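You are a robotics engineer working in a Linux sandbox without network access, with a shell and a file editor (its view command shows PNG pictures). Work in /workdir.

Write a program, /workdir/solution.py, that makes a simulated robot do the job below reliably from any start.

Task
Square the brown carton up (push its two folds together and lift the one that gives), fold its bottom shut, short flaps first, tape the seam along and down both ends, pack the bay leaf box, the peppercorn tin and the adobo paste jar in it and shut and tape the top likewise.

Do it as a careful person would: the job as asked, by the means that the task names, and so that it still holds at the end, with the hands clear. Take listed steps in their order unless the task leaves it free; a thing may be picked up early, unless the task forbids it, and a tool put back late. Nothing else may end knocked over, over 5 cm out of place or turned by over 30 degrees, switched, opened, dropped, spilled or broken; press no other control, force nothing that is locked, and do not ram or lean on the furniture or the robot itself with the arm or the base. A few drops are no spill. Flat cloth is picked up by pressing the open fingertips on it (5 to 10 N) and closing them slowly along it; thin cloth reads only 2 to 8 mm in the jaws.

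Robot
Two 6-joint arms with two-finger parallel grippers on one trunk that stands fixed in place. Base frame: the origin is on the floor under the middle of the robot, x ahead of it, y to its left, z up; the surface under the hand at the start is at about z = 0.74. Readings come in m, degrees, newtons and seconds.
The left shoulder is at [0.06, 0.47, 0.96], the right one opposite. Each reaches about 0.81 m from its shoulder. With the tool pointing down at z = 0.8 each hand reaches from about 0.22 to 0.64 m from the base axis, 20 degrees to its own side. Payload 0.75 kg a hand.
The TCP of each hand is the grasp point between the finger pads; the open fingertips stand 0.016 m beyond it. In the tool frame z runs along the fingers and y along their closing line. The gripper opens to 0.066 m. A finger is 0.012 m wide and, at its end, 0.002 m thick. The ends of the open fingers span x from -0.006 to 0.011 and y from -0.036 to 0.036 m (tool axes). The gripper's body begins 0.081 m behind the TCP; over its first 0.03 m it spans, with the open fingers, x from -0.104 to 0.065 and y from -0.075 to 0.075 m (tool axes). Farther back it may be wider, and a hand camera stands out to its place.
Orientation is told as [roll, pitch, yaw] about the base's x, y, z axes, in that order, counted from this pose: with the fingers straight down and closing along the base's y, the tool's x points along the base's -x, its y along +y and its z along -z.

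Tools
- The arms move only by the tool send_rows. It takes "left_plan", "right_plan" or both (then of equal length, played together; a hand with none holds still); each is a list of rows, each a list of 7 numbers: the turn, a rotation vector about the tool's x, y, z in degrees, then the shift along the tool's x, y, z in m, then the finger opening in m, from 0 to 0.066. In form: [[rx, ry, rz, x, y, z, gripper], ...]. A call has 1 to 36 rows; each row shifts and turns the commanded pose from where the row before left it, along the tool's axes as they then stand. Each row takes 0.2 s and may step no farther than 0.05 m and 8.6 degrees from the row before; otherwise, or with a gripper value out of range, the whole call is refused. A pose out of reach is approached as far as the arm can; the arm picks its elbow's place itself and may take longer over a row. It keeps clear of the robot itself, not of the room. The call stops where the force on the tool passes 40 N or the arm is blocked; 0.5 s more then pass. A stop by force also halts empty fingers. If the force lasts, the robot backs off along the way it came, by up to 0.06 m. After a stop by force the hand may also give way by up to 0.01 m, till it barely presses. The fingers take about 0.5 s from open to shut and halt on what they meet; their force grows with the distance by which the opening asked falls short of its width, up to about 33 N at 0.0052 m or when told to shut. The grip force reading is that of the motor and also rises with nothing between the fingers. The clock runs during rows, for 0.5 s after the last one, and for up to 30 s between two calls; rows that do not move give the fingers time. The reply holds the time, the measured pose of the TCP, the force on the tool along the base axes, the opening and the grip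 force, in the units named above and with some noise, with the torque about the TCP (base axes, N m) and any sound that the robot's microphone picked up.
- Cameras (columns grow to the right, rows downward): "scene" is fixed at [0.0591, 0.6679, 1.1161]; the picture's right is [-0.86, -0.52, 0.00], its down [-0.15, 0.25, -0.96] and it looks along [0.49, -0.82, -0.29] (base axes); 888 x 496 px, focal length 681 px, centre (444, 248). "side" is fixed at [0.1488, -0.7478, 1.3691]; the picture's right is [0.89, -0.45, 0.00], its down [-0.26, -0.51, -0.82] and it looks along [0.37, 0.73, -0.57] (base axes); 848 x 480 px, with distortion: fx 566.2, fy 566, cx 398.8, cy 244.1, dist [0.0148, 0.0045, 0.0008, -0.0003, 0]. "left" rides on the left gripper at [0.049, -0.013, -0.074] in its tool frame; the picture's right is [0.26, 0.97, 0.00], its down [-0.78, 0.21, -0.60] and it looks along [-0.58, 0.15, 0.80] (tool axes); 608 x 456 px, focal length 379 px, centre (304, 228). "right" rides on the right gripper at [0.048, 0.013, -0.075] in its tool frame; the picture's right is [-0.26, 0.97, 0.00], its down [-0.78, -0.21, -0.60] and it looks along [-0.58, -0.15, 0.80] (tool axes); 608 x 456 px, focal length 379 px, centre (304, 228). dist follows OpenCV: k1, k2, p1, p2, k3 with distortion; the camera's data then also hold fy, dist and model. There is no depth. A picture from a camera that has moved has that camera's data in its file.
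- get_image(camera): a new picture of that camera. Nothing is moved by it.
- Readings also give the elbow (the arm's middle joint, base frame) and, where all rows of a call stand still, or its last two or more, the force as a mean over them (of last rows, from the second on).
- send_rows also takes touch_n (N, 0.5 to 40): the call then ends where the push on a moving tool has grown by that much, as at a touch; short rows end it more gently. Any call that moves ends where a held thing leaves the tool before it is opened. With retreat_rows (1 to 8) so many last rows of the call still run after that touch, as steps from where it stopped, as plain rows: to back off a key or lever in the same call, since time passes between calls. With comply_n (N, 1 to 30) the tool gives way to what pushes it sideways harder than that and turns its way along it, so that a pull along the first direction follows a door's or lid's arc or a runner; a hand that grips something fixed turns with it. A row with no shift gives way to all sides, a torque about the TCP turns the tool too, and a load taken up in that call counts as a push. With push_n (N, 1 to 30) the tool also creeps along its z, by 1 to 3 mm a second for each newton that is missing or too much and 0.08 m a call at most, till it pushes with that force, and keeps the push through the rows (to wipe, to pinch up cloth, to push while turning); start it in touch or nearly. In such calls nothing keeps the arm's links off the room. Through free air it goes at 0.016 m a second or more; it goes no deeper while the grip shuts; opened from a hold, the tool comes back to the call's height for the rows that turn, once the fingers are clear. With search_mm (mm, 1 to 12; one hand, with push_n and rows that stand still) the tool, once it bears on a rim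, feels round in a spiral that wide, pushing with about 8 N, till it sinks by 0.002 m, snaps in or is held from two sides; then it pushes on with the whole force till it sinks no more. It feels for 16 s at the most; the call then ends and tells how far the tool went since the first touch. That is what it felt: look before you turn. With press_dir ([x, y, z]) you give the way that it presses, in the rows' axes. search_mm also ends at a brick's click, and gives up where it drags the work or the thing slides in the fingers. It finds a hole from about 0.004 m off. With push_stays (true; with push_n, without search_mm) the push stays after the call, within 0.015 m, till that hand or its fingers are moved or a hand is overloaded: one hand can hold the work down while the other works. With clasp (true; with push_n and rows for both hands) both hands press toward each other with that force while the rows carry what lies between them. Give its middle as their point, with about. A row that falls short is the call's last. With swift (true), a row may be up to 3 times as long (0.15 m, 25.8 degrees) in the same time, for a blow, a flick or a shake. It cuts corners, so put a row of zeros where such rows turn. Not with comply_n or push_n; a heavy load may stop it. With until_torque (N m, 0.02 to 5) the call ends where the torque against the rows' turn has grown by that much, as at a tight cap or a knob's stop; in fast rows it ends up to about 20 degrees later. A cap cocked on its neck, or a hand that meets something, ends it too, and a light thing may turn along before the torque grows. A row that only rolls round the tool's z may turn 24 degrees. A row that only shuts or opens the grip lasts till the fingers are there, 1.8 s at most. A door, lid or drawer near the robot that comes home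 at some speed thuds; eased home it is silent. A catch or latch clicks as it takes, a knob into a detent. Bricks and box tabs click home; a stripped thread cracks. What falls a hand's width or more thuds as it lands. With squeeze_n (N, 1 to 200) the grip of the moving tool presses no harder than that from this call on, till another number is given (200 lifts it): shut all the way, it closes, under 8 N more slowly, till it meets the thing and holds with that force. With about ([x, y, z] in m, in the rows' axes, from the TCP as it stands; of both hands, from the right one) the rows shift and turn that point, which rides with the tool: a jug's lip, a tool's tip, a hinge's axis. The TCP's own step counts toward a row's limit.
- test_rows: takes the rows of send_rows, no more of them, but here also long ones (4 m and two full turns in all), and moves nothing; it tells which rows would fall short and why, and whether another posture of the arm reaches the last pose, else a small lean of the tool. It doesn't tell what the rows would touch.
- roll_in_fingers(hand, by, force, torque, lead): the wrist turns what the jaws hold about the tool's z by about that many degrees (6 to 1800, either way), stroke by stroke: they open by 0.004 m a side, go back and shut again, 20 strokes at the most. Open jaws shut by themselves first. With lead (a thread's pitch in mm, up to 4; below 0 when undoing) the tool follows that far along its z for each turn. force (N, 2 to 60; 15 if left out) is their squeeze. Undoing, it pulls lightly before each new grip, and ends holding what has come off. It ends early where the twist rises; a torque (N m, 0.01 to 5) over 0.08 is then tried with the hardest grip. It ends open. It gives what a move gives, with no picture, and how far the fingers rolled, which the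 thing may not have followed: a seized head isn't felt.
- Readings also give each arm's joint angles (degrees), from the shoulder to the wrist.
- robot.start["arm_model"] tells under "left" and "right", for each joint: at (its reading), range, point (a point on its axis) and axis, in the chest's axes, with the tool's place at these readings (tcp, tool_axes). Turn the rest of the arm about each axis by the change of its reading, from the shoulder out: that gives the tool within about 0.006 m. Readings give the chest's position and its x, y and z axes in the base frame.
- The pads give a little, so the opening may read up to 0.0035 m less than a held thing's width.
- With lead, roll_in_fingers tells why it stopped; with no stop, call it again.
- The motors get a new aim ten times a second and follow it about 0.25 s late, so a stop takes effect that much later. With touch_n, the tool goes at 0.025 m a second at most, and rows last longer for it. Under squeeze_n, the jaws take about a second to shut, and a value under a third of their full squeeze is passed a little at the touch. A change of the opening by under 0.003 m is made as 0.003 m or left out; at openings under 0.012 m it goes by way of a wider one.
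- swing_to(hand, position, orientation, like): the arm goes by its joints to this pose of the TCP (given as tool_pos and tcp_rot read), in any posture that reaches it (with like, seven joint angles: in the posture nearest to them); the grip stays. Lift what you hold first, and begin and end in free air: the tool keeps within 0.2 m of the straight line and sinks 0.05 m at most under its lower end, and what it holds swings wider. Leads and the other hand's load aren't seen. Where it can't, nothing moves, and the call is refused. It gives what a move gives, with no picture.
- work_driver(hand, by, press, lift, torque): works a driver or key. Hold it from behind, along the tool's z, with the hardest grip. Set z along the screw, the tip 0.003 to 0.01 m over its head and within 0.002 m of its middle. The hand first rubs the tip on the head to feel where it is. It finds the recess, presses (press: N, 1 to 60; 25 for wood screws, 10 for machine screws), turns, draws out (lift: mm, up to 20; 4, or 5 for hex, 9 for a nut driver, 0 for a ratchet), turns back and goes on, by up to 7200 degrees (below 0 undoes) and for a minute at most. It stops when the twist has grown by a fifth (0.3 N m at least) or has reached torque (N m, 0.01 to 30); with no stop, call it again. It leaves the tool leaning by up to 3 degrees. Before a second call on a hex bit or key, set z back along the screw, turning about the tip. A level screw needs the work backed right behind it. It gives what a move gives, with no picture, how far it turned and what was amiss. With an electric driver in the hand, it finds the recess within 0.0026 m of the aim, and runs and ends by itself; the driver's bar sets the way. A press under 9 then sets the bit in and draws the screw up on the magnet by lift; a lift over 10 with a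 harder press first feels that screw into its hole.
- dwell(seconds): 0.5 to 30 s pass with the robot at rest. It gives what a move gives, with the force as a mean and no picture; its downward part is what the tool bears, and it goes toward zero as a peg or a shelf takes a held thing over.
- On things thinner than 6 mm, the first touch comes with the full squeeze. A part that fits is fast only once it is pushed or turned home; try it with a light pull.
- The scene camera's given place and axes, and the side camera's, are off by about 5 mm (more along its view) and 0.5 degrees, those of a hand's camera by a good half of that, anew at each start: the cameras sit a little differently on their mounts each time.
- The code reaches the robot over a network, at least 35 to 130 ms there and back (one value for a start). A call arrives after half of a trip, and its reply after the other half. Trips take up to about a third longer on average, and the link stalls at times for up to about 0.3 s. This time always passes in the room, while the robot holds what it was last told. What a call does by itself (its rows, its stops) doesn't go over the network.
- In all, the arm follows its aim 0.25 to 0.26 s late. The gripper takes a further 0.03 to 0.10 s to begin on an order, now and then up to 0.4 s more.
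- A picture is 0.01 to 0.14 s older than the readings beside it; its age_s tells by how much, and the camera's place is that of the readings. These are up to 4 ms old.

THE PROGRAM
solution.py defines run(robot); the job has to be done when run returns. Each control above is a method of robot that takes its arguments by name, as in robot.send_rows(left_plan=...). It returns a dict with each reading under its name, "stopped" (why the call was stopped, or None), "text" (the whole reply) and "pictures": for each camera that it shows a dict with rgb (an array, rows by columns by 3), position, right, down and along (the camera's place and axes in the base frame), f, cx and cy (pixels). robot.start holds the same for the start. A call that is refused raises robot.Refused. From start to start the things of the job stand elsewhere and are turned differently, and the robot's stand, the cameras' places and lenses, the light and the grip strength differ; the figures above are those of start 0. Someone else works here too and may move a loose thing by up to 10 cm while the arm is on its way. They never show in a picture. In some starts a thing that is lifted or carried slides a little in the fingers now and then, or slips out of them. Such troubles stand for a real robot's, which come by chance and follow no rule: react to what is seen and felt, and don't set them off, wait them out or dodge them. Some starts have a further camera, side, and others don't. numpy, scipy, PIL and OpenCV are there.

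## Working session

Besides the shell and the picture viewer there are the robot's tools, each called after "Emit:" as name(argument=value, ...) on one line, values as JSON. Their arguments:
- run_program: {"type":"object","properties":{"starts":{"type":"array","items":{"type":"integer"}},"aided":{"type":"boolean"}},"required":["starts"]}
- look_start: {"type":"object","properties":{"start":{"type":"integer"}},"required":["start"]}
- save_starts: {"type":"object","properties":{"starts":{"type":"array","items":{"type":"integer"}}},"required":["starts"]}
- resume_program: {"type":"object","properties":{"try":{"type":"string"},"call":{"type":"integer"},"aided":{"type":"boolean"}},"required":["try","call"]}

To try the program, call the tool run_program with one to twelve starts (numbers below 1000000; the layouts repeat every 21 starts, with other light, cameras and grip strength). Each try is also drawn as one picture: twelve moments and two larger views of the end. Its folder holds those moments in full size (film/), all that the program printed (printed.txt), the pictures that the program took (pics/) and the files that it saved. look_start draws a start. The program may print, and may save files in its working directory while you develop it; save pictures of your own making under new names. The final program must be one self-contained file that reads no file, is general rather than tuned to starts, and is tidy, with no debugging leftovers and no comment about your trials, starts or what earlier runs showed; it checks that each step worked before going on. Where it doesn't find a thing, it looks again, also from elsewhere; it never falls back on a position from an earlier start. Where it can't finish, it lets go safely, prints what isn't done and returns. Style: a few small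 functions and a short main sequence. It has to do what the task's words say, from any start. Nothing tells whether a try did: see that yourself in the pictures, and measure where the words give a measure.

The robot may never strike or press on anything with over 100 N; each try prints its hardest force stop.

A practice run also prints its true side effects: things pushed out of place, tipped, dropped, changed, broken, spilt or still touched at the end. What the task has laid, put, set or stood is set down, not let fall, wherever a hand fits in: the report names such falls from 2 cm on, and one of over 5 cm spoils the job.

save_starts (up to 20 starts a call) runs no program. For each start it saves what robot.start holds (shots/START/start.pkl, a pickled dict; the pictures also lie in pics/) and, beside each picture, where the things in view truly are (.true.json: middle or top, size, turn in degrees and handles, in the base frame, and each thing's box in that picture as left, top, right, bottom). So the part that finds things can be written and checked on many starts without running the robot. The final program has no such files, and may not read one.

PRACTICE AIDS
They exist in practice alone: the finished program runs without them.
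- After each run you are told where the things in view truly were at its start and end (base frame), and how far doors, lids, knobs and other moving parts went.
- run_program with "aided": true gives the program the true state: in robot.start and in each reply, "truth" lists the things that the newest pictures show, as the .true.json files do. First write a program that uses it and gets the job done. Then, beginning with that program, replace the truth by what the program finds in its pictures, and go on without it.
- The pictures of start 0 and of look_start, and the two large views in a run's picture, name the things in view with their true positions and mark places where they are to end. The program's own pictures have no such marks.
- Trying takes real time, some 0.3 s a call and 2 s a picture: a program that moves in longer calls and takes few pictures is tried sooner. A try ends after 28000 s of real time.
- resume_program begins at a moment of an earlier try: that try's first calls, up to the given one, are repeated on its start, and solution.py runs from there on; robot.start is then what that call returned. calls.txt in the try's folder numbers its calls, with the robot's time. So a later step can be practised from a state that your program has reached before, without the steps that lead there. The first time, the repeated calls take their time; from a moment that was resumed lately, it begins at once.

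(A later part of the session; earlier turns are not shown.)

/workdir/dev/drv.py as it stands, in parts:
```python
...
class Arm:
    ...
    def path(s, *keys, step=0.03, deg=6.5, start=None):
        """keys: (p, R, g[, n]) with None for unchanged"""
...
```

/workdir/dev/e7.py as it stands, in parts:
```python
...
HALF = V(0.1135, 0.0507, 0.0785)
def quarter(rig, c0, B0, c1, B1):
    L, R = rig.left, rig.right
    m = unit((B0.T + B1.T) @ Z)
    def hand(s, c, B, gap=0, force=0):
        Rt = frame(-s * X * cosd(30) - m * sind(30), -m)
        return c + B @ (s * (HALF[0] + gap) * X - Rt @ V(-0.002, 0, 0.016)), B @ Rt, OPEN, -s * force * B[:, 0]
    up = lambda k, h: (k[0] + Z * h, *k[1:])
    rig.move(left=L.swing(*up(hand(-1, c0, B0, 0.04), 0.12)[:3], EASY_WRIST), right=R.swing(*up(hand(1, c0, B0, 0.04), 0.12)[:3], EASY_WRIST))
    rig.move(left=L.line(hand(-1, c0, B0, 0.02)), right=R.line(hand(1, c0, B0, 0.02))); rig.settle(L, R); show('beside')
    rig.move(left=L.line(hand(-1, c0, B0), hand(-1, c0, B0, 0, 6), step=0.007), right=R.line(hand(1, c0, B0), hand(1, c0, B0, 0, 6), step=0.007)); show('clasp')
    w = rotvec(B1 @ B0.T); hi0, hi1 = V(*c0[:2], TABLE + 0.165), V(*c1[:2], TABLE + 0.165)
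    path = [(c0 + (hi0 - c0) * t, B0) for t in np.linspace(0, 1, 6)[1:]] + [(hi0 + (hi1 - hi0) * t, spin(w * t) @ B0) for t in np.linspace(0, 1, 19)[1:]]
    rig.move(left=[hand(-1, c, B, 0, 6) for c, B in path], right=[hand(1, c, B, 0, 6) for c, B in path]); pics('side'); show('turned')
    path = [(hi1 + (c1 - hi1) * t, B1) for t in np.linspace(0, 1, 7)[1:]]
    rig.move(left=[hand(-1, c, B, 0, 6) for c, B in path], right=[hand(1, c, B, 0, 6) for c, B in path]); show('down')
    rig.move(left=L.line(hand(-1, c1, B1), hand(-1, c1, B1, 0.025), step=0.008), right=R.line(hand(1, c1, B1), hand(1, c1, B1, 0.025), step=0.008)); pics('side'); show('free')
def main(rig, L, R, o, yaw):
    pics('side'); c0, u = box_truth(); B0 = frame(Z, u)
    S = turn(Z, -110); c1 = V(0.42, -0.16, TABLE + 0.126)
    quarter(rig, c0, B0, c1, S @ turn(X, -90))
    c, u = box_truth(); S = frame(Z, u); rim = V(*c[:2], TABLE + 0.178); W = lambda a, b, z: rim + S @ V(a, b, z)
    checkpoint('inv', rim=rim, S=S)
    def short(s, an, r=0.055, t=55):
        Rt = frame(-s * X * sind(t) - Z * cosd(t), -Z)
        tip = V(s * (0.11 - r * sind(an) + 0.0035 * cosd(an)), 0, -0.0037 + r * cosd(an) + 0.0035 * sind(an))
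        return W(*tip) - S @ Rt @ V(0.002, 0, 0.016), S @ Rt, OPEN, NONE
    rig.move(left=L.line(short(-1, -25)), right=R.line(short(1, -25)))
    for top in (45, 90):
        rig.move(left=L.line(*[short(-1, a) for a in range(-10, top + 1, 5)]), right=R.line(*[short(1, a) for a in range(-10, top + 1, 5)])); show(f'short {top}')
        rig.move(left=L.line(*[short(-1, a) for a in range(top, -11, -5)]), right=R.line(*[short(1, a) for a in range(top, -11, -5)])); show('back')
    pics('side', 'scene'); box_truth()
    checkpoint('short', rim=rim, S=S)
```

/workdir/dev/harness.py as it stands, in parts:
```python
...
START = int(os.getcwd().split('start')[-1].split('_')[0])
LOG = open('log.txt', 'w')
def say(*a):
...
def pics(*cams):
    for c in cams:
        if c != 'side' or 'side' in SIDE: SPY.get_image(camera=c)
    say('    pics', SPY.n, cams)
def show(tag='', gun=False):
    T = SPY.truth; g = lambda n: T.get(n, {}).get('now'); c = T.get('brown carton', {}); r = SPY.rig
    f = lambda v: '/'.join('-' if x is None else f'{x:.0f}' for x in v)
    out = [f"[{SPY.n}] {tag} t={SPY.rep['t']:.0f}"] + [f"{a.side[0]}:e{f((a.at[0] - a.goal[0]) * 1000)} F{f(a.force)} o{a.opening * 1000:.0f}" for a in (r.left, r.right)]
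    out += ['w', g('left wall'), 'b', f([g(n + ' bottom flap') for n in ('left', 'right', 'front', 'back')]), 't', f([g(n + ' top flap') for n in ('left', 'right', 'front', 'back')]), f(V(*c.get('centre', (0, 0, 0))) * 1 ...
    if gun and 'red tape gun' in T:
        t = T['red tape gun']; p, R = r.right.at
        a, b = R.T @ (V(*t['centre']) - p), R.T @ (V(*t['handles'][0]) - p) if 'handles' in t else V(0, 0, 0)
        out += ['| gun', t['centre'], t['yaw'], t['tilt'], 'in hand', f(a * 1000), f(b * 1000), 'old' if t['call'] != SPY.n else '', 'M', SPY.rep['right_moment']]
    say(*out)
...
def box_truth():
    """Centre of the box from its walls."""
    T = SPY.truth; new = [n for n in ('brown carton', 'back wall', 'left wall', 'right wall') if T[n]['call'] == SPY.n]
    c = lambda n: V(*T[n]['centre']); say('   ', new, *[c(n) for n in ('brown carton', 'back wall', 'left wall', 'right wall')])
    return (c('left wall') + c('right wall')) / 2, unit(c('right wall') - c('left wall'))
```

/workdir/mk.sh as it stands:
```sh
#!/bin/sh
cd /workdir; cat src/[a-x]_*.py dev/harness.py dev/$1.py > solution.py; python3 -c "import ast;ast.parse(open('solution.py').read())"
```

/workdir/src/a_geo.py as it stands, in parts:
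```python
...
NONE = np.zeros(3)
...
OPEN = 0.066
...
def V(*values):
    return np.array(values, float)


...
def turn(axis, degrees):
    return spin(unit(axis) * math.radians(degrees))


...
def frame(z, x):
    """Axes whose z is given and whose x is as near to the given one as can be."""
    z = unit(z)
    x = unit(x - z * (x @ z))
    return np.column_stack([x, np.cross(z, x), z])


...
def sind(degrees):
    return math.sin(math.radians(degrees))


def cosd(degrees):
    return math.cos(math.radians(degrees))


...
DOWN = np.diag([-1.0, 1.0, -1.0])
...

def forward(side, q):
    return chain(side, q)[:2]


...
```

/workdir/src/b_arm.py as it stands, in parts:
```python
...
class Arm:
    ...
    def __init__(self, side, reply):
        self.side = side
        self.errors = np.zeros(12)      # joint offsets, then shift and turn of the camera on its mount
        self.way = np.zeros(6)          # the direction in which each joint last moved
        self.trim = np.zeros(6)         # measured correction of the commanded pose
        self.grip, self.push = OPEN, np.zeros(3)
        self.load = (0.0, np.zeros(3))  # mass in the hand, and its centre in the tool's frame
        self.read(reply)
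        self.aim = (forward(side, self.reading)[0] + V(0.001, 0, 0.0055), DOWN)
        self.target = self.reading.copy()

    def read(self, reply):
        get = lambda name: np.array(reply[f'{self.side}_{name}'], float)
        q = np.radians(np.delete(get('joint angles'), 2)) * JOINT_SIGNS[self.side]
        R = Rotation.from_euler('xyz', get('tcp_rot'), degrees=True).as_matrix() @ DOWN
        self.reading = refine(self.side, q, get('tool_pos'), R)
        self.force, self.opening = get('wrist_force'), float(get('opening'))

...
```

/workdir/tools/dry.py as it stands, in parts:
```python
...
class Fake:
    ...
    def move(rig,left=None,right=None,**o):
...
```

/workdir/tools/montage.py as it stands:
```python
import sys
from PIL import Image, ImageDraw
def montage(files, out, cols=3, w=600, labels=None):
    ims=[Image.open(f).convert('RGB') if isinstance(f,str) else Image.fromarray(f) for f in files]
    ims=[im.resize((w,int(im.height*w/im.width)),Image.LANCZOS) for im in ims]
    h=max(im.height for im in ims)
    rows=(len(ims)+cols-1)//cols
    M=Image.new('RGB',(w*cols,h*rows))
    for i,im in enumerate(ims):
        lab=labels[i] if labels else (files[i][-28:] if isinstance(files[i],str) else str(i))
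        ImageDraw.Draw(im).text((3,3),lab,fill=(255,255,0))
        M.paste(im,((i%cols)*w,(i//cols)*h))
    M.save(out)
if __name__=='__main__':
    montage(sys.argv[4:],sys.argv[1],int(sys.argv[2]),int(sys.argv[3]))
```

```bash
cd /workdir && python3 - <<'E'
s=open('src/a_geo.py').read()
s=s.replace('''def forward(side, q):''','''def pointing(azimuth, tilt, roll=0):
    """Tool axes: tilted from straight down toward an azimuth, then rolled about the fingers."""
    return turn(Z, azimuth) @ turn(Y, -tilt) @ DOWN @ turn(Z, roll)


def forward(side, q):''')
open('src/a_geo.py','w').write(s)
s=open('src/b_arm.py').read()
s=s.replace("""        self.aim = (forward(side, self.reading)[0] + V(0.001, 0, 0.0055), DOWN)
        self.target = self.reading.copy()
""","""        self.aim = (forward(side, self.reading)[0] + V(0.001, 0, 0.0055), DOWN)
        self.target = self.reading.copy()
""")
open('src/b_arm.py','w').write(s)
s=open('dev/e7.py').read()
s=s.replace("""        Rt = frame(-s * X * cosd(30) - m * sind(30), -m)
""","""        if s < 0: Rt = pointing(-80, 55); return c - B[:, 0] * (HALF[0] + gap) - Rt @ V(-0.002, 0, 0.016), Rt, 0, force * B[:, 0]
        Rt = frame(-s * X * cosd(30) - m * sind(30), -m)
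""")
s=s.replace("        Rt = frame(-s * X * sind(t) - Z * cosd(t), -Z)\n","        Rt = frame(-s * X * sind(t) - Z * cosd(t), -Z) if s > 0 else S.T @ pointing(-85, 55)\n")
s=s.replace("S @ Rt, OPEN, NONE","S @ Rt, OPEN if s > 0 else 0, NONE")
s=s.replace("c, u = box_truth(); S = frame(Z, u);","c, u = (c1, S[:, 0]) if DRY else box_truth(); S = frame(Z, u);")
open('dev/e7.py','w').write(s)
s=open('dev/harness.py').read()
s=s.replace("LOG = open","DRY = False\nLOG = open")
open('dev/harness.py','w').write(s)
E
./mk.sh e7; python3 tools/dry.py 10 v 2>&1 | tail -32
```

```text
66 584 l span 0.395 wx 0.40 wz 1.04 114>110 -49>-74 53>43 111>106 min|j5| 43 jump 5
66 584 r span 0.496 wx 0.36 wz 1.01 79>128 13>-71 69>-48 34>-8 min|j5| 1 jump 6
67 585 l span 0.392 wx 0.40 wz 0.94 110>111 -74>-96 43>40 106>133 min|j5| 40 jump 6
67 585 r span 0.326 wx 0.36 wz 0.89 128>126 -71>-53 -48>-56 -8>-32 min|j5| 48 jump 6
68 586 l span 0.402 wx 0.40 wz 0.94 111>108 -96>-97 40>38 133>132 min|j5| 38 jump 1
68 586 r span 0.334 wx 0.36 wz 0.89 126>124 -53>-50 -56>-55 -32>-32 min|j5| 55 jump 1
69 589 l span 0.511 wx 0.40 wz 0.96 108>76 -97>-64 38>33 132>83 min|j5| 33 jump 4
69 589 r span 0.331 wx 0.36 wz 0.91 124>126 -50>-104 -55>-74 -32>86 min|j5| 46 jump 7
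71 591 l span 0.510 wx 0.43 wz 0.99 76>78 -64>-72 33>31 83>92 min|j5| 31 jump 1
71 591 r span 0.328 wx 0.39 wz 0.94 126>126 -104>-102 -74>-73 86>79 min|j5| 73 jump 1
72 592 l span 0.507 wx 0.43 wz 0.99 78>81 -72>-74 31>33 92>96 min|j5| 31 jump 1
72 592 r span 0.328 wx 0.38 wz 0.94 126>128 -102>-105 -73>-75 79>78 min|j5| 73 jump 1
74 553 l span 0.498 wx 0.44 wz 0.99 81>81 -74>-74 33>33 96>96 min|j5| 33 jump 0
75 603 l span 0.526 wx 0.44 wz 1.01 81>71 -74>-56 33>44 96>77 min|j5| 33 jump 6
75 603 r span 0.312 wx 0.31 wz 0.97 128>135 -105>-110 -75>-53 78>68 min|j5| 53 jump 5
76 605 l span 0.548 wx 0.43 wz 1.08 71>62 -56>-51 44>41 77>67 min|j5| 41 jump 3
76 605 r span 0.310 wx 0.32 wz 1.08 135>130 -110>-104 -53>-44 68>70 min|j5| 44 jump 3
77 606 l span 0.548 wx 0.43 wz 1.08 62>69 -51>-54 41>44 67>74 min|j5| 41 jump 1
77 606 r span 0.310 wx 0.32 wz 1.08 130>134 -104>-109 -44>-51 70>70 min|j5| 44 jump 1
78 605 l span 0.550 wx 0.42 wz 1.04 69>61 -54>-54 44>38 74>70 min|j5| 38 jump 1
78 605 r span 0.311 wx 0.32 wz 1.04 134>130 -109>-94 -51>-40 70>60 min|j5| 40 jump 2
79 606 l span 0.550 wx 0.42 wz 1.04 61>69 -54>-54 38>44 70>74 min|j5| 38 jump 1
79 606 r span 0.311 wx 0.32 wz 1.04 130>134 -94>-109 -40>-51 60>70 min|j5| 40 jump 2
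82 553 l span 0.532 wx 0.45 wz 1.09 69>69 -54>-54 44>44 74>74 min|j5| 44 jump 0
10 CHECKPOINT short 83 34.5
```

```bash
cd /workdir && python3 - <<'E'
s=open('dev/harness.py').read()
s=s.replace("""o{a.opening * 1000:.0f}" for a""","""o{a.opening * 1000:.0f}" + (f' J{f(np.degrees(a.reading - a.target))}' if np.abs(a.reading - a.target).max() > 0.1 else '') for a""")
open('dev/harness.py','w').write(s)
E
cat > last <<'E'
#!/bin/sh
# last N cols width : montage of the last N pictures of the newest run
cd /workdir; python3 tools/montage.py view/a.png ${2:-2} ${3:-600} $(ls $(ls -d runs/*${4:-start}* | tail -1)/pics/*.png | tail -$1)
E
chmod +x last; ./mk.sh e7
```

```text
(no output)
```

Emit:
resume_program(try="017_start10", call=65, aided=true)

```text
start 10: the program ran to its end; ended at 167 s after 21 calls; force stops 0; side effects: none; picture: runs/019_start10/film.png
truly, at the start (base frame, m): brown carton middle [0.423, -0.038, 0.742], turned -91.0 degrees; bay leaf box middle [0.579, 0.196, 0.762], turned -166.0 degrees; brown carton inside top [0.379, -0.037, 0.818], turned -91.0 degrees; peppercorn tin middle [0.565, 0.275, 0.764], turned -170.0 degrees; adobo paste jar middle [0.55, 0.353, 0.764], turned -170.0 degrees; pink tray middle [0.565, 0.275, 0.747], turned -170.0 degrees; brown carton left bottom flap middle [0.339, -0.001, 0.748], turned to 0.0 degrees (shut 90.0, open 0.0); brown carton front bottom flap middle [0.335, -0.036, 0.742], turned to 0.0 degrees (shut 90.0, open 0.0); brown carton left wall middle [0.424, -0.003, 0.748], turned to 2.0 degrees (shut 90.0, open 0.0); brown carton back bottom flap middle [0.332, -0.186, 0.751], turned to 0.0 degrees (shut 90.0, open 0.0); brown carton right bottom flap middle [0.335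, -0.221, 0.744], turned to -0.0 degrees (shut 90.0, open 0.0); brown carton back wall middle [0.421, -0.188, 0.751], turned to 178.0 degrees (shut 90.0, open 0.0); brown carton left top flap middle [0.509, -0.004, 0.748], turned to 0.0 degrees (shut 90.0, open 0.0); brown carton right wall middle [0.42, -0.223, 0.744], turned to 2.0 degrees (shut 90.0, open 0.0); brown carton front top flap middle [0.512, -0.039, 0.742], turned to 0.0 degrees (shut 90.0, open 0.0); brown carton back top flap middle [0.51, -0.189, 0.751], turned to 0.0 degrees (shut 90.0, open 0.0)
truly, at the end (base frame, m): brown carton middle [0.43, -0.008, 0.742], turned -95.0 degrees; bay leaf box middle [0.579, 0.196, 0.762], turned -166.0 degrees; peppercorn tin middle [0.565, 0.275, 0.764], turned -170.0 degrees; adobo paste jar middle [0.55, 0.353, 0.764], turned -170.0 degrees; brown carton back wall middle [0.423, -0.091, 0.87], turned to 124.1 degrees (shut 90.0, open 0.0); brown carton back bottom flap middle [0.335, -0.084, 0.87], turned to 0.0 degrees (shut 90.0, open 0.0); brown carton right wall middle [0.417, -0.161, 0.805], turned to 55.9 degrees (shut 90.0, open 0.0); brown carton back top flap middle [0.512, -0.099, 0.87], turned to 0.0 degrees (shut 90.0, open 0.0); brown carton left wall middle [0.436, 0.062, 0.807], turned to 55.9 degrees (shut 90.0, open 0.0); brown carton right bottom flap middle [0.333, -0.154, 0.805], turned to -0.0 degrees (shut 90.0, open 0.0); brown carton left top flap middle [0.52, 0.055, 0.807], turned to -0.0 degrees (shut 90.0, open 0.0); brown carton left bottom flap middle [0.351, 0.069, 0.807], turned to -0.0 degrees (shut 90.0, open 0.0); brown carton front top flap middle [0.519, -0.015, 0.742], turned to 0.1 degrees (shut 90.0, open 0.0);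 brown carton front bottom flap middle [0.341, 0.0, 0.742], turned to 0.0 degrees (shut 90.0, open 0.0); pink tray middle [0.565, 0.275, 0.747], turned -170.0 degrees; red tape gun middle [0.456, -0.462, 0.769], turned -9.0 degrees
truly, parts that move: brown carton left bottom flap turns from 90 (shut) to 0 (open) degrees: 0 at the start, 0 to 0 on the way, -0 at the end; brown carton front bottom flap turns from 90 (shut) to 0 (open) degrees: 0 at the start, 0 to 0 on the way, 0 at the end; brown carton left wall turns from 90 (shut) to 0 (open) degrees: 2 at the start, 2 to 86.6 on the way, 55.9 at the end; brown carton back bottom flap turns from 90 (shut) to 0 (open) degrees: 0 at the start, 0 to 0 on the way, 0 at the end; brown carton right bottom flap turns from 90 (shut) to 0 (open) degrees: -0 at the start, -0 to -0 on the way, -0 at the end; brown carton back wall turns from 90 (shut) to 0 (open) degrees: 178 at the start, 93.4 to 178 on the way, 124.1 at the end; brown carton left top flap turns from 90 (shut) to 0 (open) degrees: 0 at the start, 0 to 0 on the way, -0 at the end; brown carton right wall turns from 90 (shut) to 0 (open) degrees: 2 at the start, 2 to 86.6 on the way, 55.9 at the end
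```

```bash
cd /workdir && ./lg; ./last 4
```

```text
runs/019_start10
    pics 66 ('side',)
    ['brown carton', 'back wall', 'left wall', 'right wall'] [ 0.432 -0.024  0.742] [ 0.432 -0.033  0.895] [0.433 0.083 0.819] [ 0.432 -0.14   0.818]
[71] beside t=137 l:e-0/0/-0 F7/-5/-8 r:e1/0/-1 F-1/-0/0 o66 w 86.6 b -0/-0/0/0 t -0/-0/0/0 432/-24/742 -90/0
[72] clasp t=138 l:e-2/-1/7 F-3/7/1 r:e1/-1/-2 F-4/-6/5 o66 w 85.1 b -0/-0/0/0 t -0/-0/0/0 439/-25/742 -86/0
    pics 74 ('side',)
[74] turned t=144 l:e-21/-16/11 F-5/5/3 r:e-2/3/-2 F-8/1/2 o66 w 81.5 b -0/-0/0/0 t -0/-0/0/0 430/-8/742 -95/0
[75] down t=146 l:e-22/-16/12 F2/-0/4 r:e-0/3/-2 F-8/-0/5 o66 w 53.9 b -0/-0/0/0 t -0/-0/0/0 430/-8/742 -95/0
    pics 77 ('side',)
[77] free t=147 l:e-1/0/8 F10/-8/-5 r:e-0/-2/-4 F8/0/-8 o66 w 51.3 b -0/-0/0/0 t -0/-0/0/0 430/-8/742 -95/0
    ['brown carton', 'back wall', 'left wall', 'right wall'] [ 0.43  -0.008  0.742] [ 0.422 -0.101  0.863] [0.435 0.057 0.803] [ 0.417 -0.166  0.801]
CHECKPOINT inv 78
[80] short 45 t=153 l:e-1/1/10 F-7/6/1 r:e0/-3/-2 F-9/-5/1 o66 w 55.9 b -0/-0/0/0 t -0/-0/0/0 430/-8/742 -95/0
[81] back t=157 l:e-1/1/10 F9/-6/-2 r:e-1/-4/-3 F7/4/-2 o66 w 55.9 b -0/-0/0/0 t -0/-0/0/0 430/-8/742 -95/0
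[82] short 90 t=162 l:e1/0/12 F-0/1/3 r:e1/-2/-1 F1/-0/3 o66 w 55.9 b -0/-0/0/0 t -0/-0/0/0 430/-8/742 -95/0
[83] back t=166 l:e-1/1/10 F9/-7/-3 r:e-1/-4/-3 F10/4/-2 o66 w 55.9 b -0/-0/0/0 t -0/-0/0/0 430/-8/742 -95/0
    pics 85 ('side', 'scene')
    ['brown carton', 'back wall', 'left wall', 'right wall'] [ 0.43  -0.008  0.742] [ 0.423 -0.091  0.87 ] [0.436 0.062 0.807] [ 0.417 -0.161  0.805]
CHECKPOINT short 86
```

View /workdir/view/a.png

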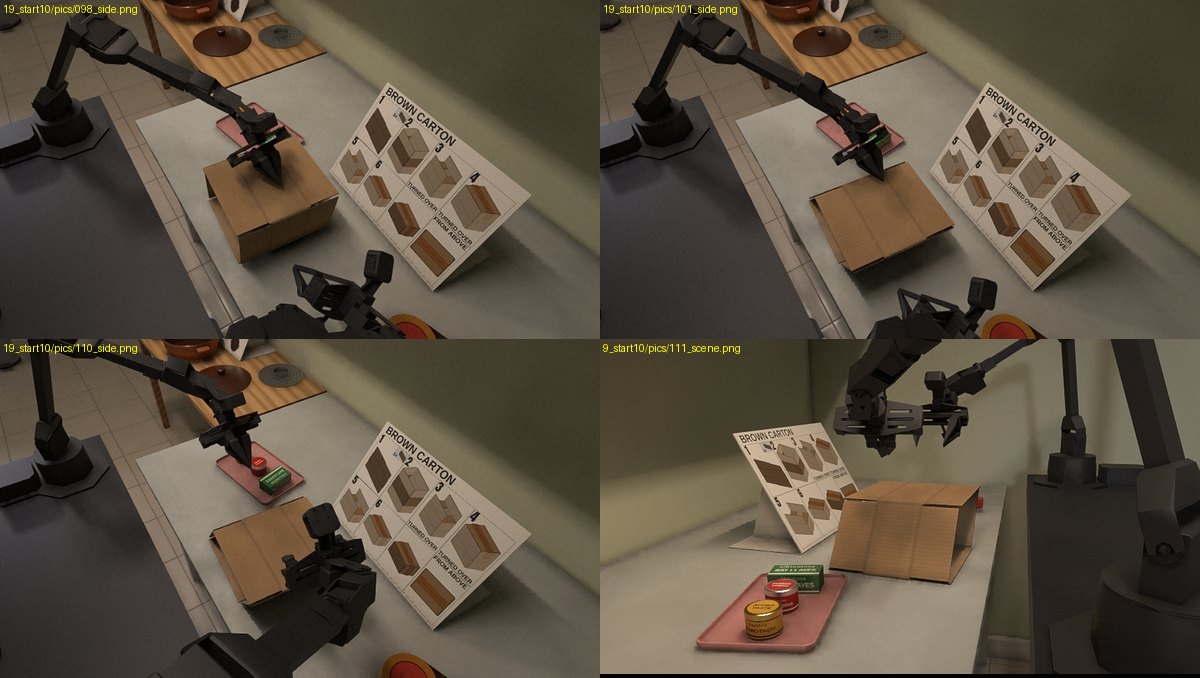

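```bash
cd /workdir && python3 - <<'E'
s=open('dev/e7.py').read()
s=s.replace("""    rig.move(left=[hand(-1, c, B, 0, 6) for c, B in path], right=[hand(1, c, B, 0, 6) for c, B in path]); pics('side'); show('turned')
""","""    pics('side', 'scene')
    for i in range(0, 12, 2):
        rig.move(left=[hand(-1, c, B, 0, 6) for c, B in path[i:i + 2]], right=[hand(1, c, B, 0, 6) for c, B in path[i:i + 2]]); show('turn')
        if i == 2: pics('side', 'scene')
    raise Trouble
""")
open('dev/e8.py','w').write(s)
E
./mk.sh e8
```

```text
(no output)
```

Emit:
resume_program(try="017_start10", call=65, aided=true)

```text
start 10: the program ran to its end; ended at 145 s after 17 calls; force stops 0; side effects: none; picture: runs/020_start10/film.png
truly, at the start (base frame, m): brown carton middle [0.423, -0.038, 0.742], turned -91.0 degrees; bay leaf box middle [0.579, 0.196, 0.762], turned -166.0 degrees; brown carton inside top [0.379, -0.037, 0.818], turned -91.0 degrees; peppercorn tin middle [0.565, 0.275, 0.764], turned -170.0 degrees; adobo paste jar middle [0.55, 0.353, 0.764], turned -170.0 degrees; pink tray middle [0.565, 0.275, 0.747], turned -170.0 degrees; brown carton left bottom flap middle [0.339, -0.001, 0.748], turned to 0.0 degrees (shut 90.0, open 0.0); brown carton front bottom flap middle [0.335, -0.036, 0.742], turned to 0.0 degrees (shut 90.0, open 0.0); brown carton left wall middle [0.424, -0.003, 0.748], turned to 2.0 degrees (shut 90.0, open 0.0); brown carton back bottom flap middle [0.332, -0.186, 0.751], turned to 0.0 degrees (shut 90.0, open 0.0); brown carton right bottom flap middle [0.335, -0.221, 0.744], turned to -0.0 degrees (shut 90.0, open 0.0); brown carton back wall middle [0.421, -0.188, 0.751], turned to 178.0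 degrees (shut 90.0, open 0.0); brown carton left top flap middle [0.509, -0.004, 0.748], turned to 0.0 degrees (shut 90.0, open 0.0); brown carton right wall middle [0.42, -0.223, 0.744], turned to 2.0 degrees (shut 90.0, open 0.0); brown carton front top flap middle [0.512, -0.039, 0.742], turned to 0.0 degrees (shut 90.0, open 0.0); brown carton back top flap middle [0.51, -0.189, 0.751], turned to 0.0 degrees (shut 90.0, open 0.0)
truly, at the end (base frame, m): brown carton middle [0.426, -0.003, 0.742], turned -97.0 degrees; bay leaf box middle [0.579, 0.196, 0.762], turned -166.0 degrees; peppercorn tin middle [0.565, 0.275, 0.764], turned -170.0 degrees; adobo paste jar middle [0.55, 0.353, 0.764], turned -170.0 degrees; brown carton back wall middle [0.423, -0.03, 0.893], turned to 100.6 degrees (shut 90.0, open 0.0); brown carton back bottom flap middle [0.335, -0.019, 0.893], turned to 0.0 degrees (shut 90.0, open 0.0); brown carton right wall middle [0.411, -0.127, 0.817], turned to 79.4 degrees (shut 90.0, open 0.0); brown carton back top flap middle [0.511, -0.041, 0.893], turned to 0.0 degrees (shut 90.0, open 0.0); brown carton left wall middle [0.438, 0.095, 0.818], turned to 79.4 degrees (shut 90.0, open 0.0); brown carton right bottom flap middle [0.327, -0.117, 0.817], turned to -0.0 degrees (shut 90.0, open 0.0); brown carton right top flap middle [0.495, -0.138, 0.817], turned to -0.0 degrees (shut 90.0, open 0.0); brown carton left bottom flap middle [0.354, 0.105, 0.818], turned to -0.0 degrees (shut 90.0, open 0.0); brown carton left top flap middle [0.522, 0.084, 0.818], turned to -0.0 degrees (shut 90.0, open 0.0); brown carton front bottom flap middle [0.338, 0.008, 0.742], turned to 0.0 degrees (shut 90.0, open 0.0); brown carton front top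 flap middle [0.514, -0.014, 0.742], turned to 0.0 degrees (shut 90.0, open 0.0); red tape gun middle [0.456, -0.462, 0.769], turned -9.0 degrees
truly, parts that move: brown carton left bottom flap turns from 90 (shut) to 0 (open) degrees: 0 at the start, 0 to 0 on the way, -0 at the end; brown carton front bottom flap turns from 90 (shut) to 0 (open) degrees: 0 at the start, 0 to 0 on the way, 0 at the end; brown carton left wall turns from 90 (shut) to 0 (open) degrees: 2 at the start, 2 to 86.6 on the way, 79.4 at the end; brown carton back bottom flap turns from 90 (shut) to 0 (open) degrees: 0 at the start, 0 to 0 on the way, 0 at the end; brown carton right bottom flap turns from 90 (shut) to 0 (open) degrees: -0 at the start, -0 to -0 on the way, -0 at the end; brown carton back wall turns from 90 (shut) to 0 (open) degrees: 178 at the start, 93.4 to 178 on the way, 100.6 at the end; brown carton left top flap turns from 90 (shut) to 0 (open) degrees: 0 at the start, 0 to 0 on the way, -0 at the end; brown carton right wall turns from 90 (shut) to 0 (open) degrees: 2 at the start, 2 to 86.6 on the way, 79.4 at the end
f ck else {}))
         ~~~~^^^^^^^^^^^^^^^^^^^^^^^^^^^^^^^^^^^^^^^^^^^^^^^^^^^^^^^^^
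  File "solution.py", line 600, in main
    quarter(rig, c0, B0, c1, S @ turn(X, -90))
    ~~~~~~~^^^^^^^^^^^^^^^^^^^^^^^^^^^^^^^^^^^
  File "solution.py", line 593, in quarter
    raise Trouble
<run_path>.Trouble
```

```bash
cd /workdir && ./lg | head -14; ./last 4
```

```text
runs/020_start10
    pics 66 ('side',)
    ['brown carton', 'back wall', 'left wall', 'right wall'] [ 0.432 -0.024  0.742] [ 0.432 -0.033  0.895] [0.433 0.083 0.819] [ 0.432 -0.14   0.818]
[71] beside t=137 l:e-0/0/-0 F7/-5/-8 r:e1/0/-1 F-1/-0/0 o66 w 86.6 b -0/-0/0/0 t -0/-0/0/0 432/-24/742 -90/0
[72] clasp t=138 l:e-2/-1/6 F-1/7/-0 r:e-0/-1/-3 F-7/-7/5 o66 w 85.3 b -0/-0/0/0 t -0/-0/0/0 438/-25/742 -87/0
    pics 74 ('side', 'scene')
[75] turn t=140 l:e-2/-2/11 F0/4/-6 r:e-2/-2/-2 F8/-1/-9 o66 w 85.3 b -0/-0/0/0 t -0/-0/0/0 438/-25/743 -87/0
[76] turn t=141 l:e-7/-8/11 F2/0/-6 r:e-9/6/-2 F6/2/-7 o66 w 78.1 b -0/-0/0/0 t -0/-0/0/0 426/-3/742 -97/0
    pics 78 ('side', 'scene')
[79] turn t=142 l:e-11/-11/12 F-4/4/-1 r:e-8/7/-1 F7/4/-7 o66 w 79.4 b -0/-0/0/0 t -0/-0/0/0 426/-3/742 -97/0
[80] turn t=143 l:e-12/-12/11 F-7/5/2 r:e-7/7/1 F9/5/-6 o66 w 79.4 b -0/-0/0/0 t -0/-0/0/0 426/-3/742 -97/0
[81] turn t=144 l:e-14/-12/10 F-7/6/2 r:e-7/7/1 F8/3/-6 o66 w 79.4 b -0/-0/0/0 t -0/-0/0/0 426/-3/742 -97/0
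[82] turn t=145 l:e-15/-12/10 F-7/5/2 r:e-7/6/0 F9/4/-8 o66 w 79.4 b -0/-0/0/0 t -0/-0/0/0 426/-3/742 -97/0
Traceback (most recent call last):
```

View /workdir/view/a.png

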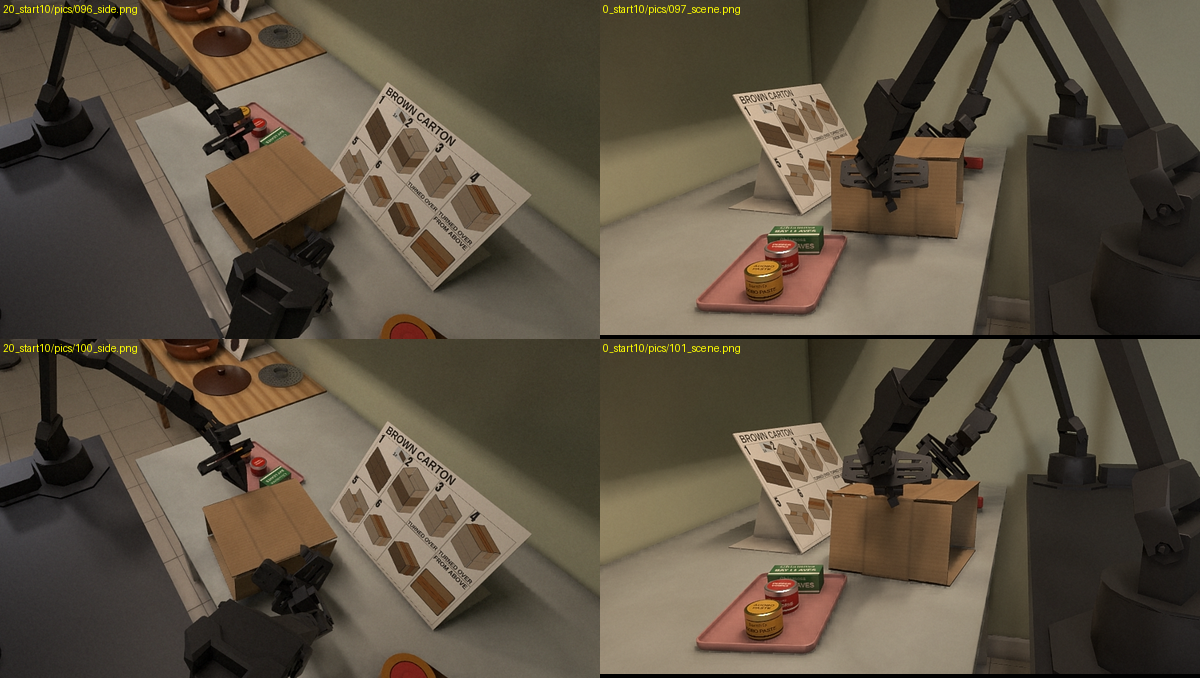

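```bash
cd /workdir; ls; wc -l src/*.py dev/*.py; cat src/a_geo.py src/b_arm.py
```

```text
calib1.pkl
dev
last
lg
mk.sh
pics
runs
shots
solution.py
src
start0
tools
view
  150 src/a_geo.py
  131 src/b_arm.py
  192 src/c_see.py
   40 src/d_survey.py
   51 dev/core.py
  105 dev/drv.py
   40 dev/drv0.py
   24 dev/e1.py
   26 dev/e2.py
   19 dev/e3.py
   72 dev/e4.py
   31 dev/e5.py
   16 dev/e6.py
   35 dev/e7.py
   39 dev/e8.py
   60 dev/harness.py
   17 dev/lib0.py
 1048 total
import math

import cv2
import numpy as np
from scipy.ndimage import map_coordinates
from scipy.optimize import least_squares
from scipy.spatial.transform import Rotation

X, Y, Z = np.eye(3)
NONE = np.zeros(3)
TABLE = 0.74
OPEN = 0.066


class Trouble(Exception):
    """A step cannot be finished."""


# ---------------------------------------------------------------- geometry

def V(*values):
    return np.array(values, float)


def unit(v):
    return np.asarray(v, float) / np.linalg.norm(v)


def spin(vector):
    """Rotation matrix of a rotation vector in radians."""
    return Rotation.from_rotvec(vector).as_matrix()


def turn(axis, degrees):
    return spin(unit(axis) * math.radians(degrees))


def rotvec(R):
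    return Rotation.from_matrix(R).as_rotvec()


def angle_between(A, B):
    return math.degrees(math.acos(min(1, max(-1, (np.sum(A * B) - 1) / 2))))


def frame(z, x):
    """Axes whose z is given and whose x is as near to the given one as can be."""
    z = unit(z)
    x = unit(x - z * (x @ z))
    return np.column_stack([x, np.cross(z, x), z])


def rx(a):
    c, s = math.cos(a), math.sin(a)
    return np.array([[1, 0, 0], [0, c, -s], [0, s, c]])


def ry(a):
    c, s = math.cos(a), math.sin(a)
    return np.array([[c, 0, s], [0, 1, 0], [-s, 0, c]])


def rz(a):
    c, s = math.cos(a), math.sin(a)
    return np.array([[c, -s, 0], [s, c, 0], [0, 0, 1]])


def sind(degrees):
    return math.sin(math.radians(degrees))


def cosd(degrees):
    return math.cos(math.radians(degrees))


# ---------------------------------------------------------------- kinematics

DOWN = np.diag([-1.0, 1.0, -1.0])
SHOULDER = {'left': V(0.06, 0.47, 0.96), 'right': V(0.06, -0.47, 0.96)}
JOINT_SIGNS = {'left': V(-1, 1, 1, -1, 1, -1), 'right': V(1, 1, 1, 1, 1, 1)}
JOINT_MIN = np.radians([-172, -102, 4, -170, -102, -170])
JOINT_MAX = np.radians([172, 68, 175, 170, 123, 170])
STIFFNESS = V(80, 160, 280, 85, 250, 13)
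UPPER_ARM, FOREARM, HAND = V(0.06, 0, 0.3), 0.3, 0.1997
FLANGE = np.array([[0, 0, 1.0], [0, 1, 0], [-1, 0, 0]])


def chain(side, q):
    """The tool's place and axes, and a point on each joint's axis with its direction."""
    R1 = rz(q[0])
    R3 = R1 @ ry(q[1] + q[2] - math.pi / 2)
    R4 = R3 @ rx(q[3])
    R6 = R4 @ ry(q[4]) @ rx(q[5])
    shoulder = SHOULDER[side]
    elbow = shoulder + R1 @ ry(q[1]) @ UPPER_ARM
    wrist = elbow + R3[:, 0] * FOREARM
    points = np.array([shoulder, shoulder, elbow, wrist, wrist, wrist])
    axes = np.array([Z, R1[:, 1], R1[:, 1], R3[:, 0], R4[:, 1], R6[:, 0]])
    return wrist + R6[:, 0] * HAND, R6 @ FLANGE, points, axes


def pointing(azimuth, tilt, roll=0):
    """Tool axes: tilted from straight down toward an azimuth, then rolled about the fingers."""
    return turn(Z, azimuth) @ turn(Y, -tilt) @ DOWN @ turn(Z, roll)


def forward(side, q):
    return chain(side, q)[:2]


def jacobian(side, q):
    p, _, points, axes = chain(side, q)
    return np.vstack([np.cross(axes, p - points).T, axes.T])


def inverse(side, p, R, near=None):
    """Joint angles for a pose, with the wrist bent the way nearest to near; None out of reach."""
    d = p - R[:, 2] * HAND - SHOULDER[side]
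    span, upper = np.linalg.norm(d), np.linalg.norm(UPPER_ARM)
    if not 0.1 < span < upper + FOREARM - 0.004:
        return None
    crank = math.atan2(UPPER_ARM[0], UPPER_ARM[2])
    rise = math.acos((upper ** 2 + span ** 2 - FOREARM ** 2) / (2 * upper * span))
    bend = math.acos((span ** 2 - upper ** 2 - FOREARM ** 2) / (2 * upper * FOREARM))
    arm = [math.atan2(d[1], d[0]), math.atan2(math.hypot(d[0], d[1]), d[2]) - rise - crank, bend + crank]
    M = (rz(arm[0]) @ ry(arm[1] + arm[2] - math.pi / 2)).T @ R @ FLANGE.T
    ways = [V(*arm, math.atan2(s * M[1, 0], -s * M[2, 0]), s * math.acos(min(1, max(-1, M[0, 0]))),
              math.atan2(s * M[0, 1], s * M[0, 2])) for s in (1, -1)]
    q = ways[0] if near is None else min(ways, key=lambda way: np.abs(way - near).sum())
    return q if np.all(q > JOINT_MIN) and np.all(q < JOINT_MAX) else None


def refine(side, q, p, R):
    """Joint angles close to q that agree with a finely measured pose."""
    p0, R0 = forward(side, q)
    J = jacobian(side, q) * V(1, 1, 1, 0.1, 0.1, 0.1)[:, None]
    return q + np.linalg.solve(J.T @ J + 1e-4 * np.eye(6), J.T @ np.r_[p - p0, 0.1 * rotvec(R @ R0.T)])


def lag(side, q, way):
    """How far the soft joints stay behind their aim: sag under the links' weight, and friction."""
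    _, R, points, axes = chain(side, q)
    load = np.zeros(6)
    for joint, centre, mass in ((1, points[1:3].mean(0), 0.8), (2, points[2:4].mean(0), 0.75),
                                (5, points[3] + 0.09 * R[:, 2], 0.7)):
        load[:joint + 1] += (axes * np.cross(centre - points, -9.81 * mass * Z)).sum(1)[:joint + 1]
    friction = V(0.1, 0.25 + 0.085 * abs(load[1]), 0.45, 0.33, 0.3, 0.25)
    return np.radians(V(0, 0.13, 0.1, 0.4, 0.35, 0) * load - way * friction)


# ---------------------------------------------------------------- arms

class Arm:
    """One arm. Poses are true ones: the errors of the readings are allowed for."""

    def __init__(self, side, reply):
        self.side = side
        self.errors = np.zeros(12)      # joint offsets, then shift and turn of the camera on its mount
        self.way = np.zeros(6)          # the direction in which each joint last moved
        self.trim = np.zeros(6)         # measured correction of the commanded pose
        self.grip, self.push = OPEN, np.zeros(3)
        self.load = (0.0, np.zeros(3))  # mass in the hand, and its centre in the tool's frame
        self.read(reply)
        self.aim = (forward(side, self.reading)[0] + V(0.001, 0, 0.0055), DOWN)
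        self.target = self.reading.copy()

    def read(self, reply):
        get = lambda name: np.array(reply[f'{self.side}_{name}'], float)
        q = np.radians(np.delete(get('joint angles'), 2)) * JOINT_SIGNS[self.side]
        R = Rotation.from_euler('xyz', get('tcp_rot'), degrees=True).as_matrix() @ DOWN
        self.reading = refine(self.side, q, get('tool_pos'), R)
        self.force, self.opening = get('wrist_force'), float(get('opening'))

    @property
    def at(self):
        return forward(self.side, self.reading + self.errors[:6])

    @property
    def goal(self):
        return forward(self.side, self.target + self.errors[:6])

    @property
    def pose(self):
        return (*self.goal, self.grip, self.push)

    def solve(self, p, R, near=None):
        q = inverse(self.side, p, R, self.target + self.errors[:6] if near is None else near)
        if q is None:
            raise Trouble(f'the {self.side} hand cannot reach {np.round(p, 3)}')
        return q

    def strain(self):
        """How far the soft joints give under the hand's push and load."""
        weight = 9.81 * self.load[0] * Z
        wrench = np.r_[self.push + weight, np.cross(self.goal[1] @ self.load[1], weight)]
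        return jacobian(self.side, self.target).T @ wrench / STIFFNESS

    def row(self, p, R, grip, push):
        """The row that takes the commanded pose to where it must be for the hand to push so at p, R."""
        q = self.solve(p, R) - self.errors[:6]
        self.way = np.clip(self.way + (q - self.target) / math.radians(0.4), -1, 1)
        self.target, self.grip, self.push = q, grip, push
        p, R = forward(self.side, q - lag(self.side, q, self.way) + self.strain())
        p0, R0 = self.aim
        twist = np.degrees(rotvec(R0.T @ spin(self.trim[3:]) @ R))
        shift = R0.T @ (p + self.trim[:3] - p0)
        twist *= min(1, 8.5 / (np.linalg.norm(twist) + 1e-9))
        shift *= min(1, 0.049 / (np.linalg.norm(shift) + 1e-9))
        self.aim = (p0 + R0 @ shift, R0 @ spin(np.radians(twist)))
        return [float(value) for value in (*twist, *shift, grip)]

    def halted(self):
        """After a stop the commanded pose is the measured one."""
        self.target, self.push = self.reading.copy(), np.zeros(3)
        self.aim = forward(self.side, self.target - lag(self.side, self.target, self.way) + self.strain())
        self.trim[:] = 0

    def line(self, *keys, step=0.03, after=None):
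        """Poses along straight lines through keys (place, axes, opening, push); None keeps a value."""
        poses = list(after or [])
        for key in keys:
            p0, R0, _, f0 = last = poses[-1] if poses else self.pose
            p1, R1, grip, f1 = (old if new is None else new for new, old in zip((*key, None, None, None), last))
            twist = rotvec(R0.T @ R1)
            n = math.ceil(max(np.linalg.norm(p1 - p0) / step, angle_between(R0, R1) / 6.5,
                              np.linalg.norm(f1 - f0) / 4, 1) - 1e-6)
            poses += [(p0 + (p1 - p0) * t, R0 @ spin(twist * t), grip, f0 + (f1 - f0) * t)
                      for t in np.arange(1, n + 1) / n]
        return poses

    def swing(self, p, R, grip=None, near=None):
        """Poses along an even move of the joints."""
        q0, q1 = self.target + self.errors[:6], self.solve(p, R, near)
        fine = [forward(self.side, q0 + (q1 - q0) * t) for t in np.linspace(0, 1, 41)]
        pace = [max(np.linalg.norm(a[0] - b[0]) / 0.035, angle_between(a[1], b[1]) / 7) for a, b in zip(fine, fine[1:])]
        n = max(1, math.ceil(max(pace) * 40))
        return [(*forward(self.side, q0 + (q1 - q0) * i / n), self.grip if grip is None else grip, NONE)
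                for i in range(1, n + 1)]


class Rig:
    """Both arms and their cameras."""

    def __init__(self, robot):
        self.robot = robot
        self.left, self.right = Arm('left', robot.start), Arm('right', robot.start)

    def move(self, left=None, right=None, **options):
        """Plays lists of poses; returns why they were stopped, or None."""
        paths = {arm: path for arm, path in ((self.left, left), (self.right, right)) if path}
        count = max(map(len, paths.values()))
        for first in range(0, count, 36):
            rows = range(first, min(count, first + 36))
            plans = {arm.side + '_plan': [arm.row(*path[min(i, len(path) - 1)]) for i in rows]
                     for arm, path in paths.items()}
            reply = self.robot.send_rows(**plans, **options)
            self.left.read(reply)
            self.right.read(reply)
            if reply['stopped']:
                for arm in paths:
                    arm.halted()
                return reply['stopped']
        return None

    def settle(self, *arms, within=0.0015):
        """Corrects hands in free air till they are where they were sent."""
        for _ in range(3):
            again = {}
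            for arm in arms:
                (p, R), (p1, R1) = arm.goal, arm.at
                if np.linalg.norm(p - p1) > within:
                    arm.trim += np.r_[p - p1, 0.5 * rotvec(R @ R1.T)]
                    again[arm.side] = [arm.pose]
            if not again:
                break
            self.move(**again)

    def look(self, arm):
        return View(arm, self.robot.get_image(camera=arm.side)['pictures'][arm.side])
```

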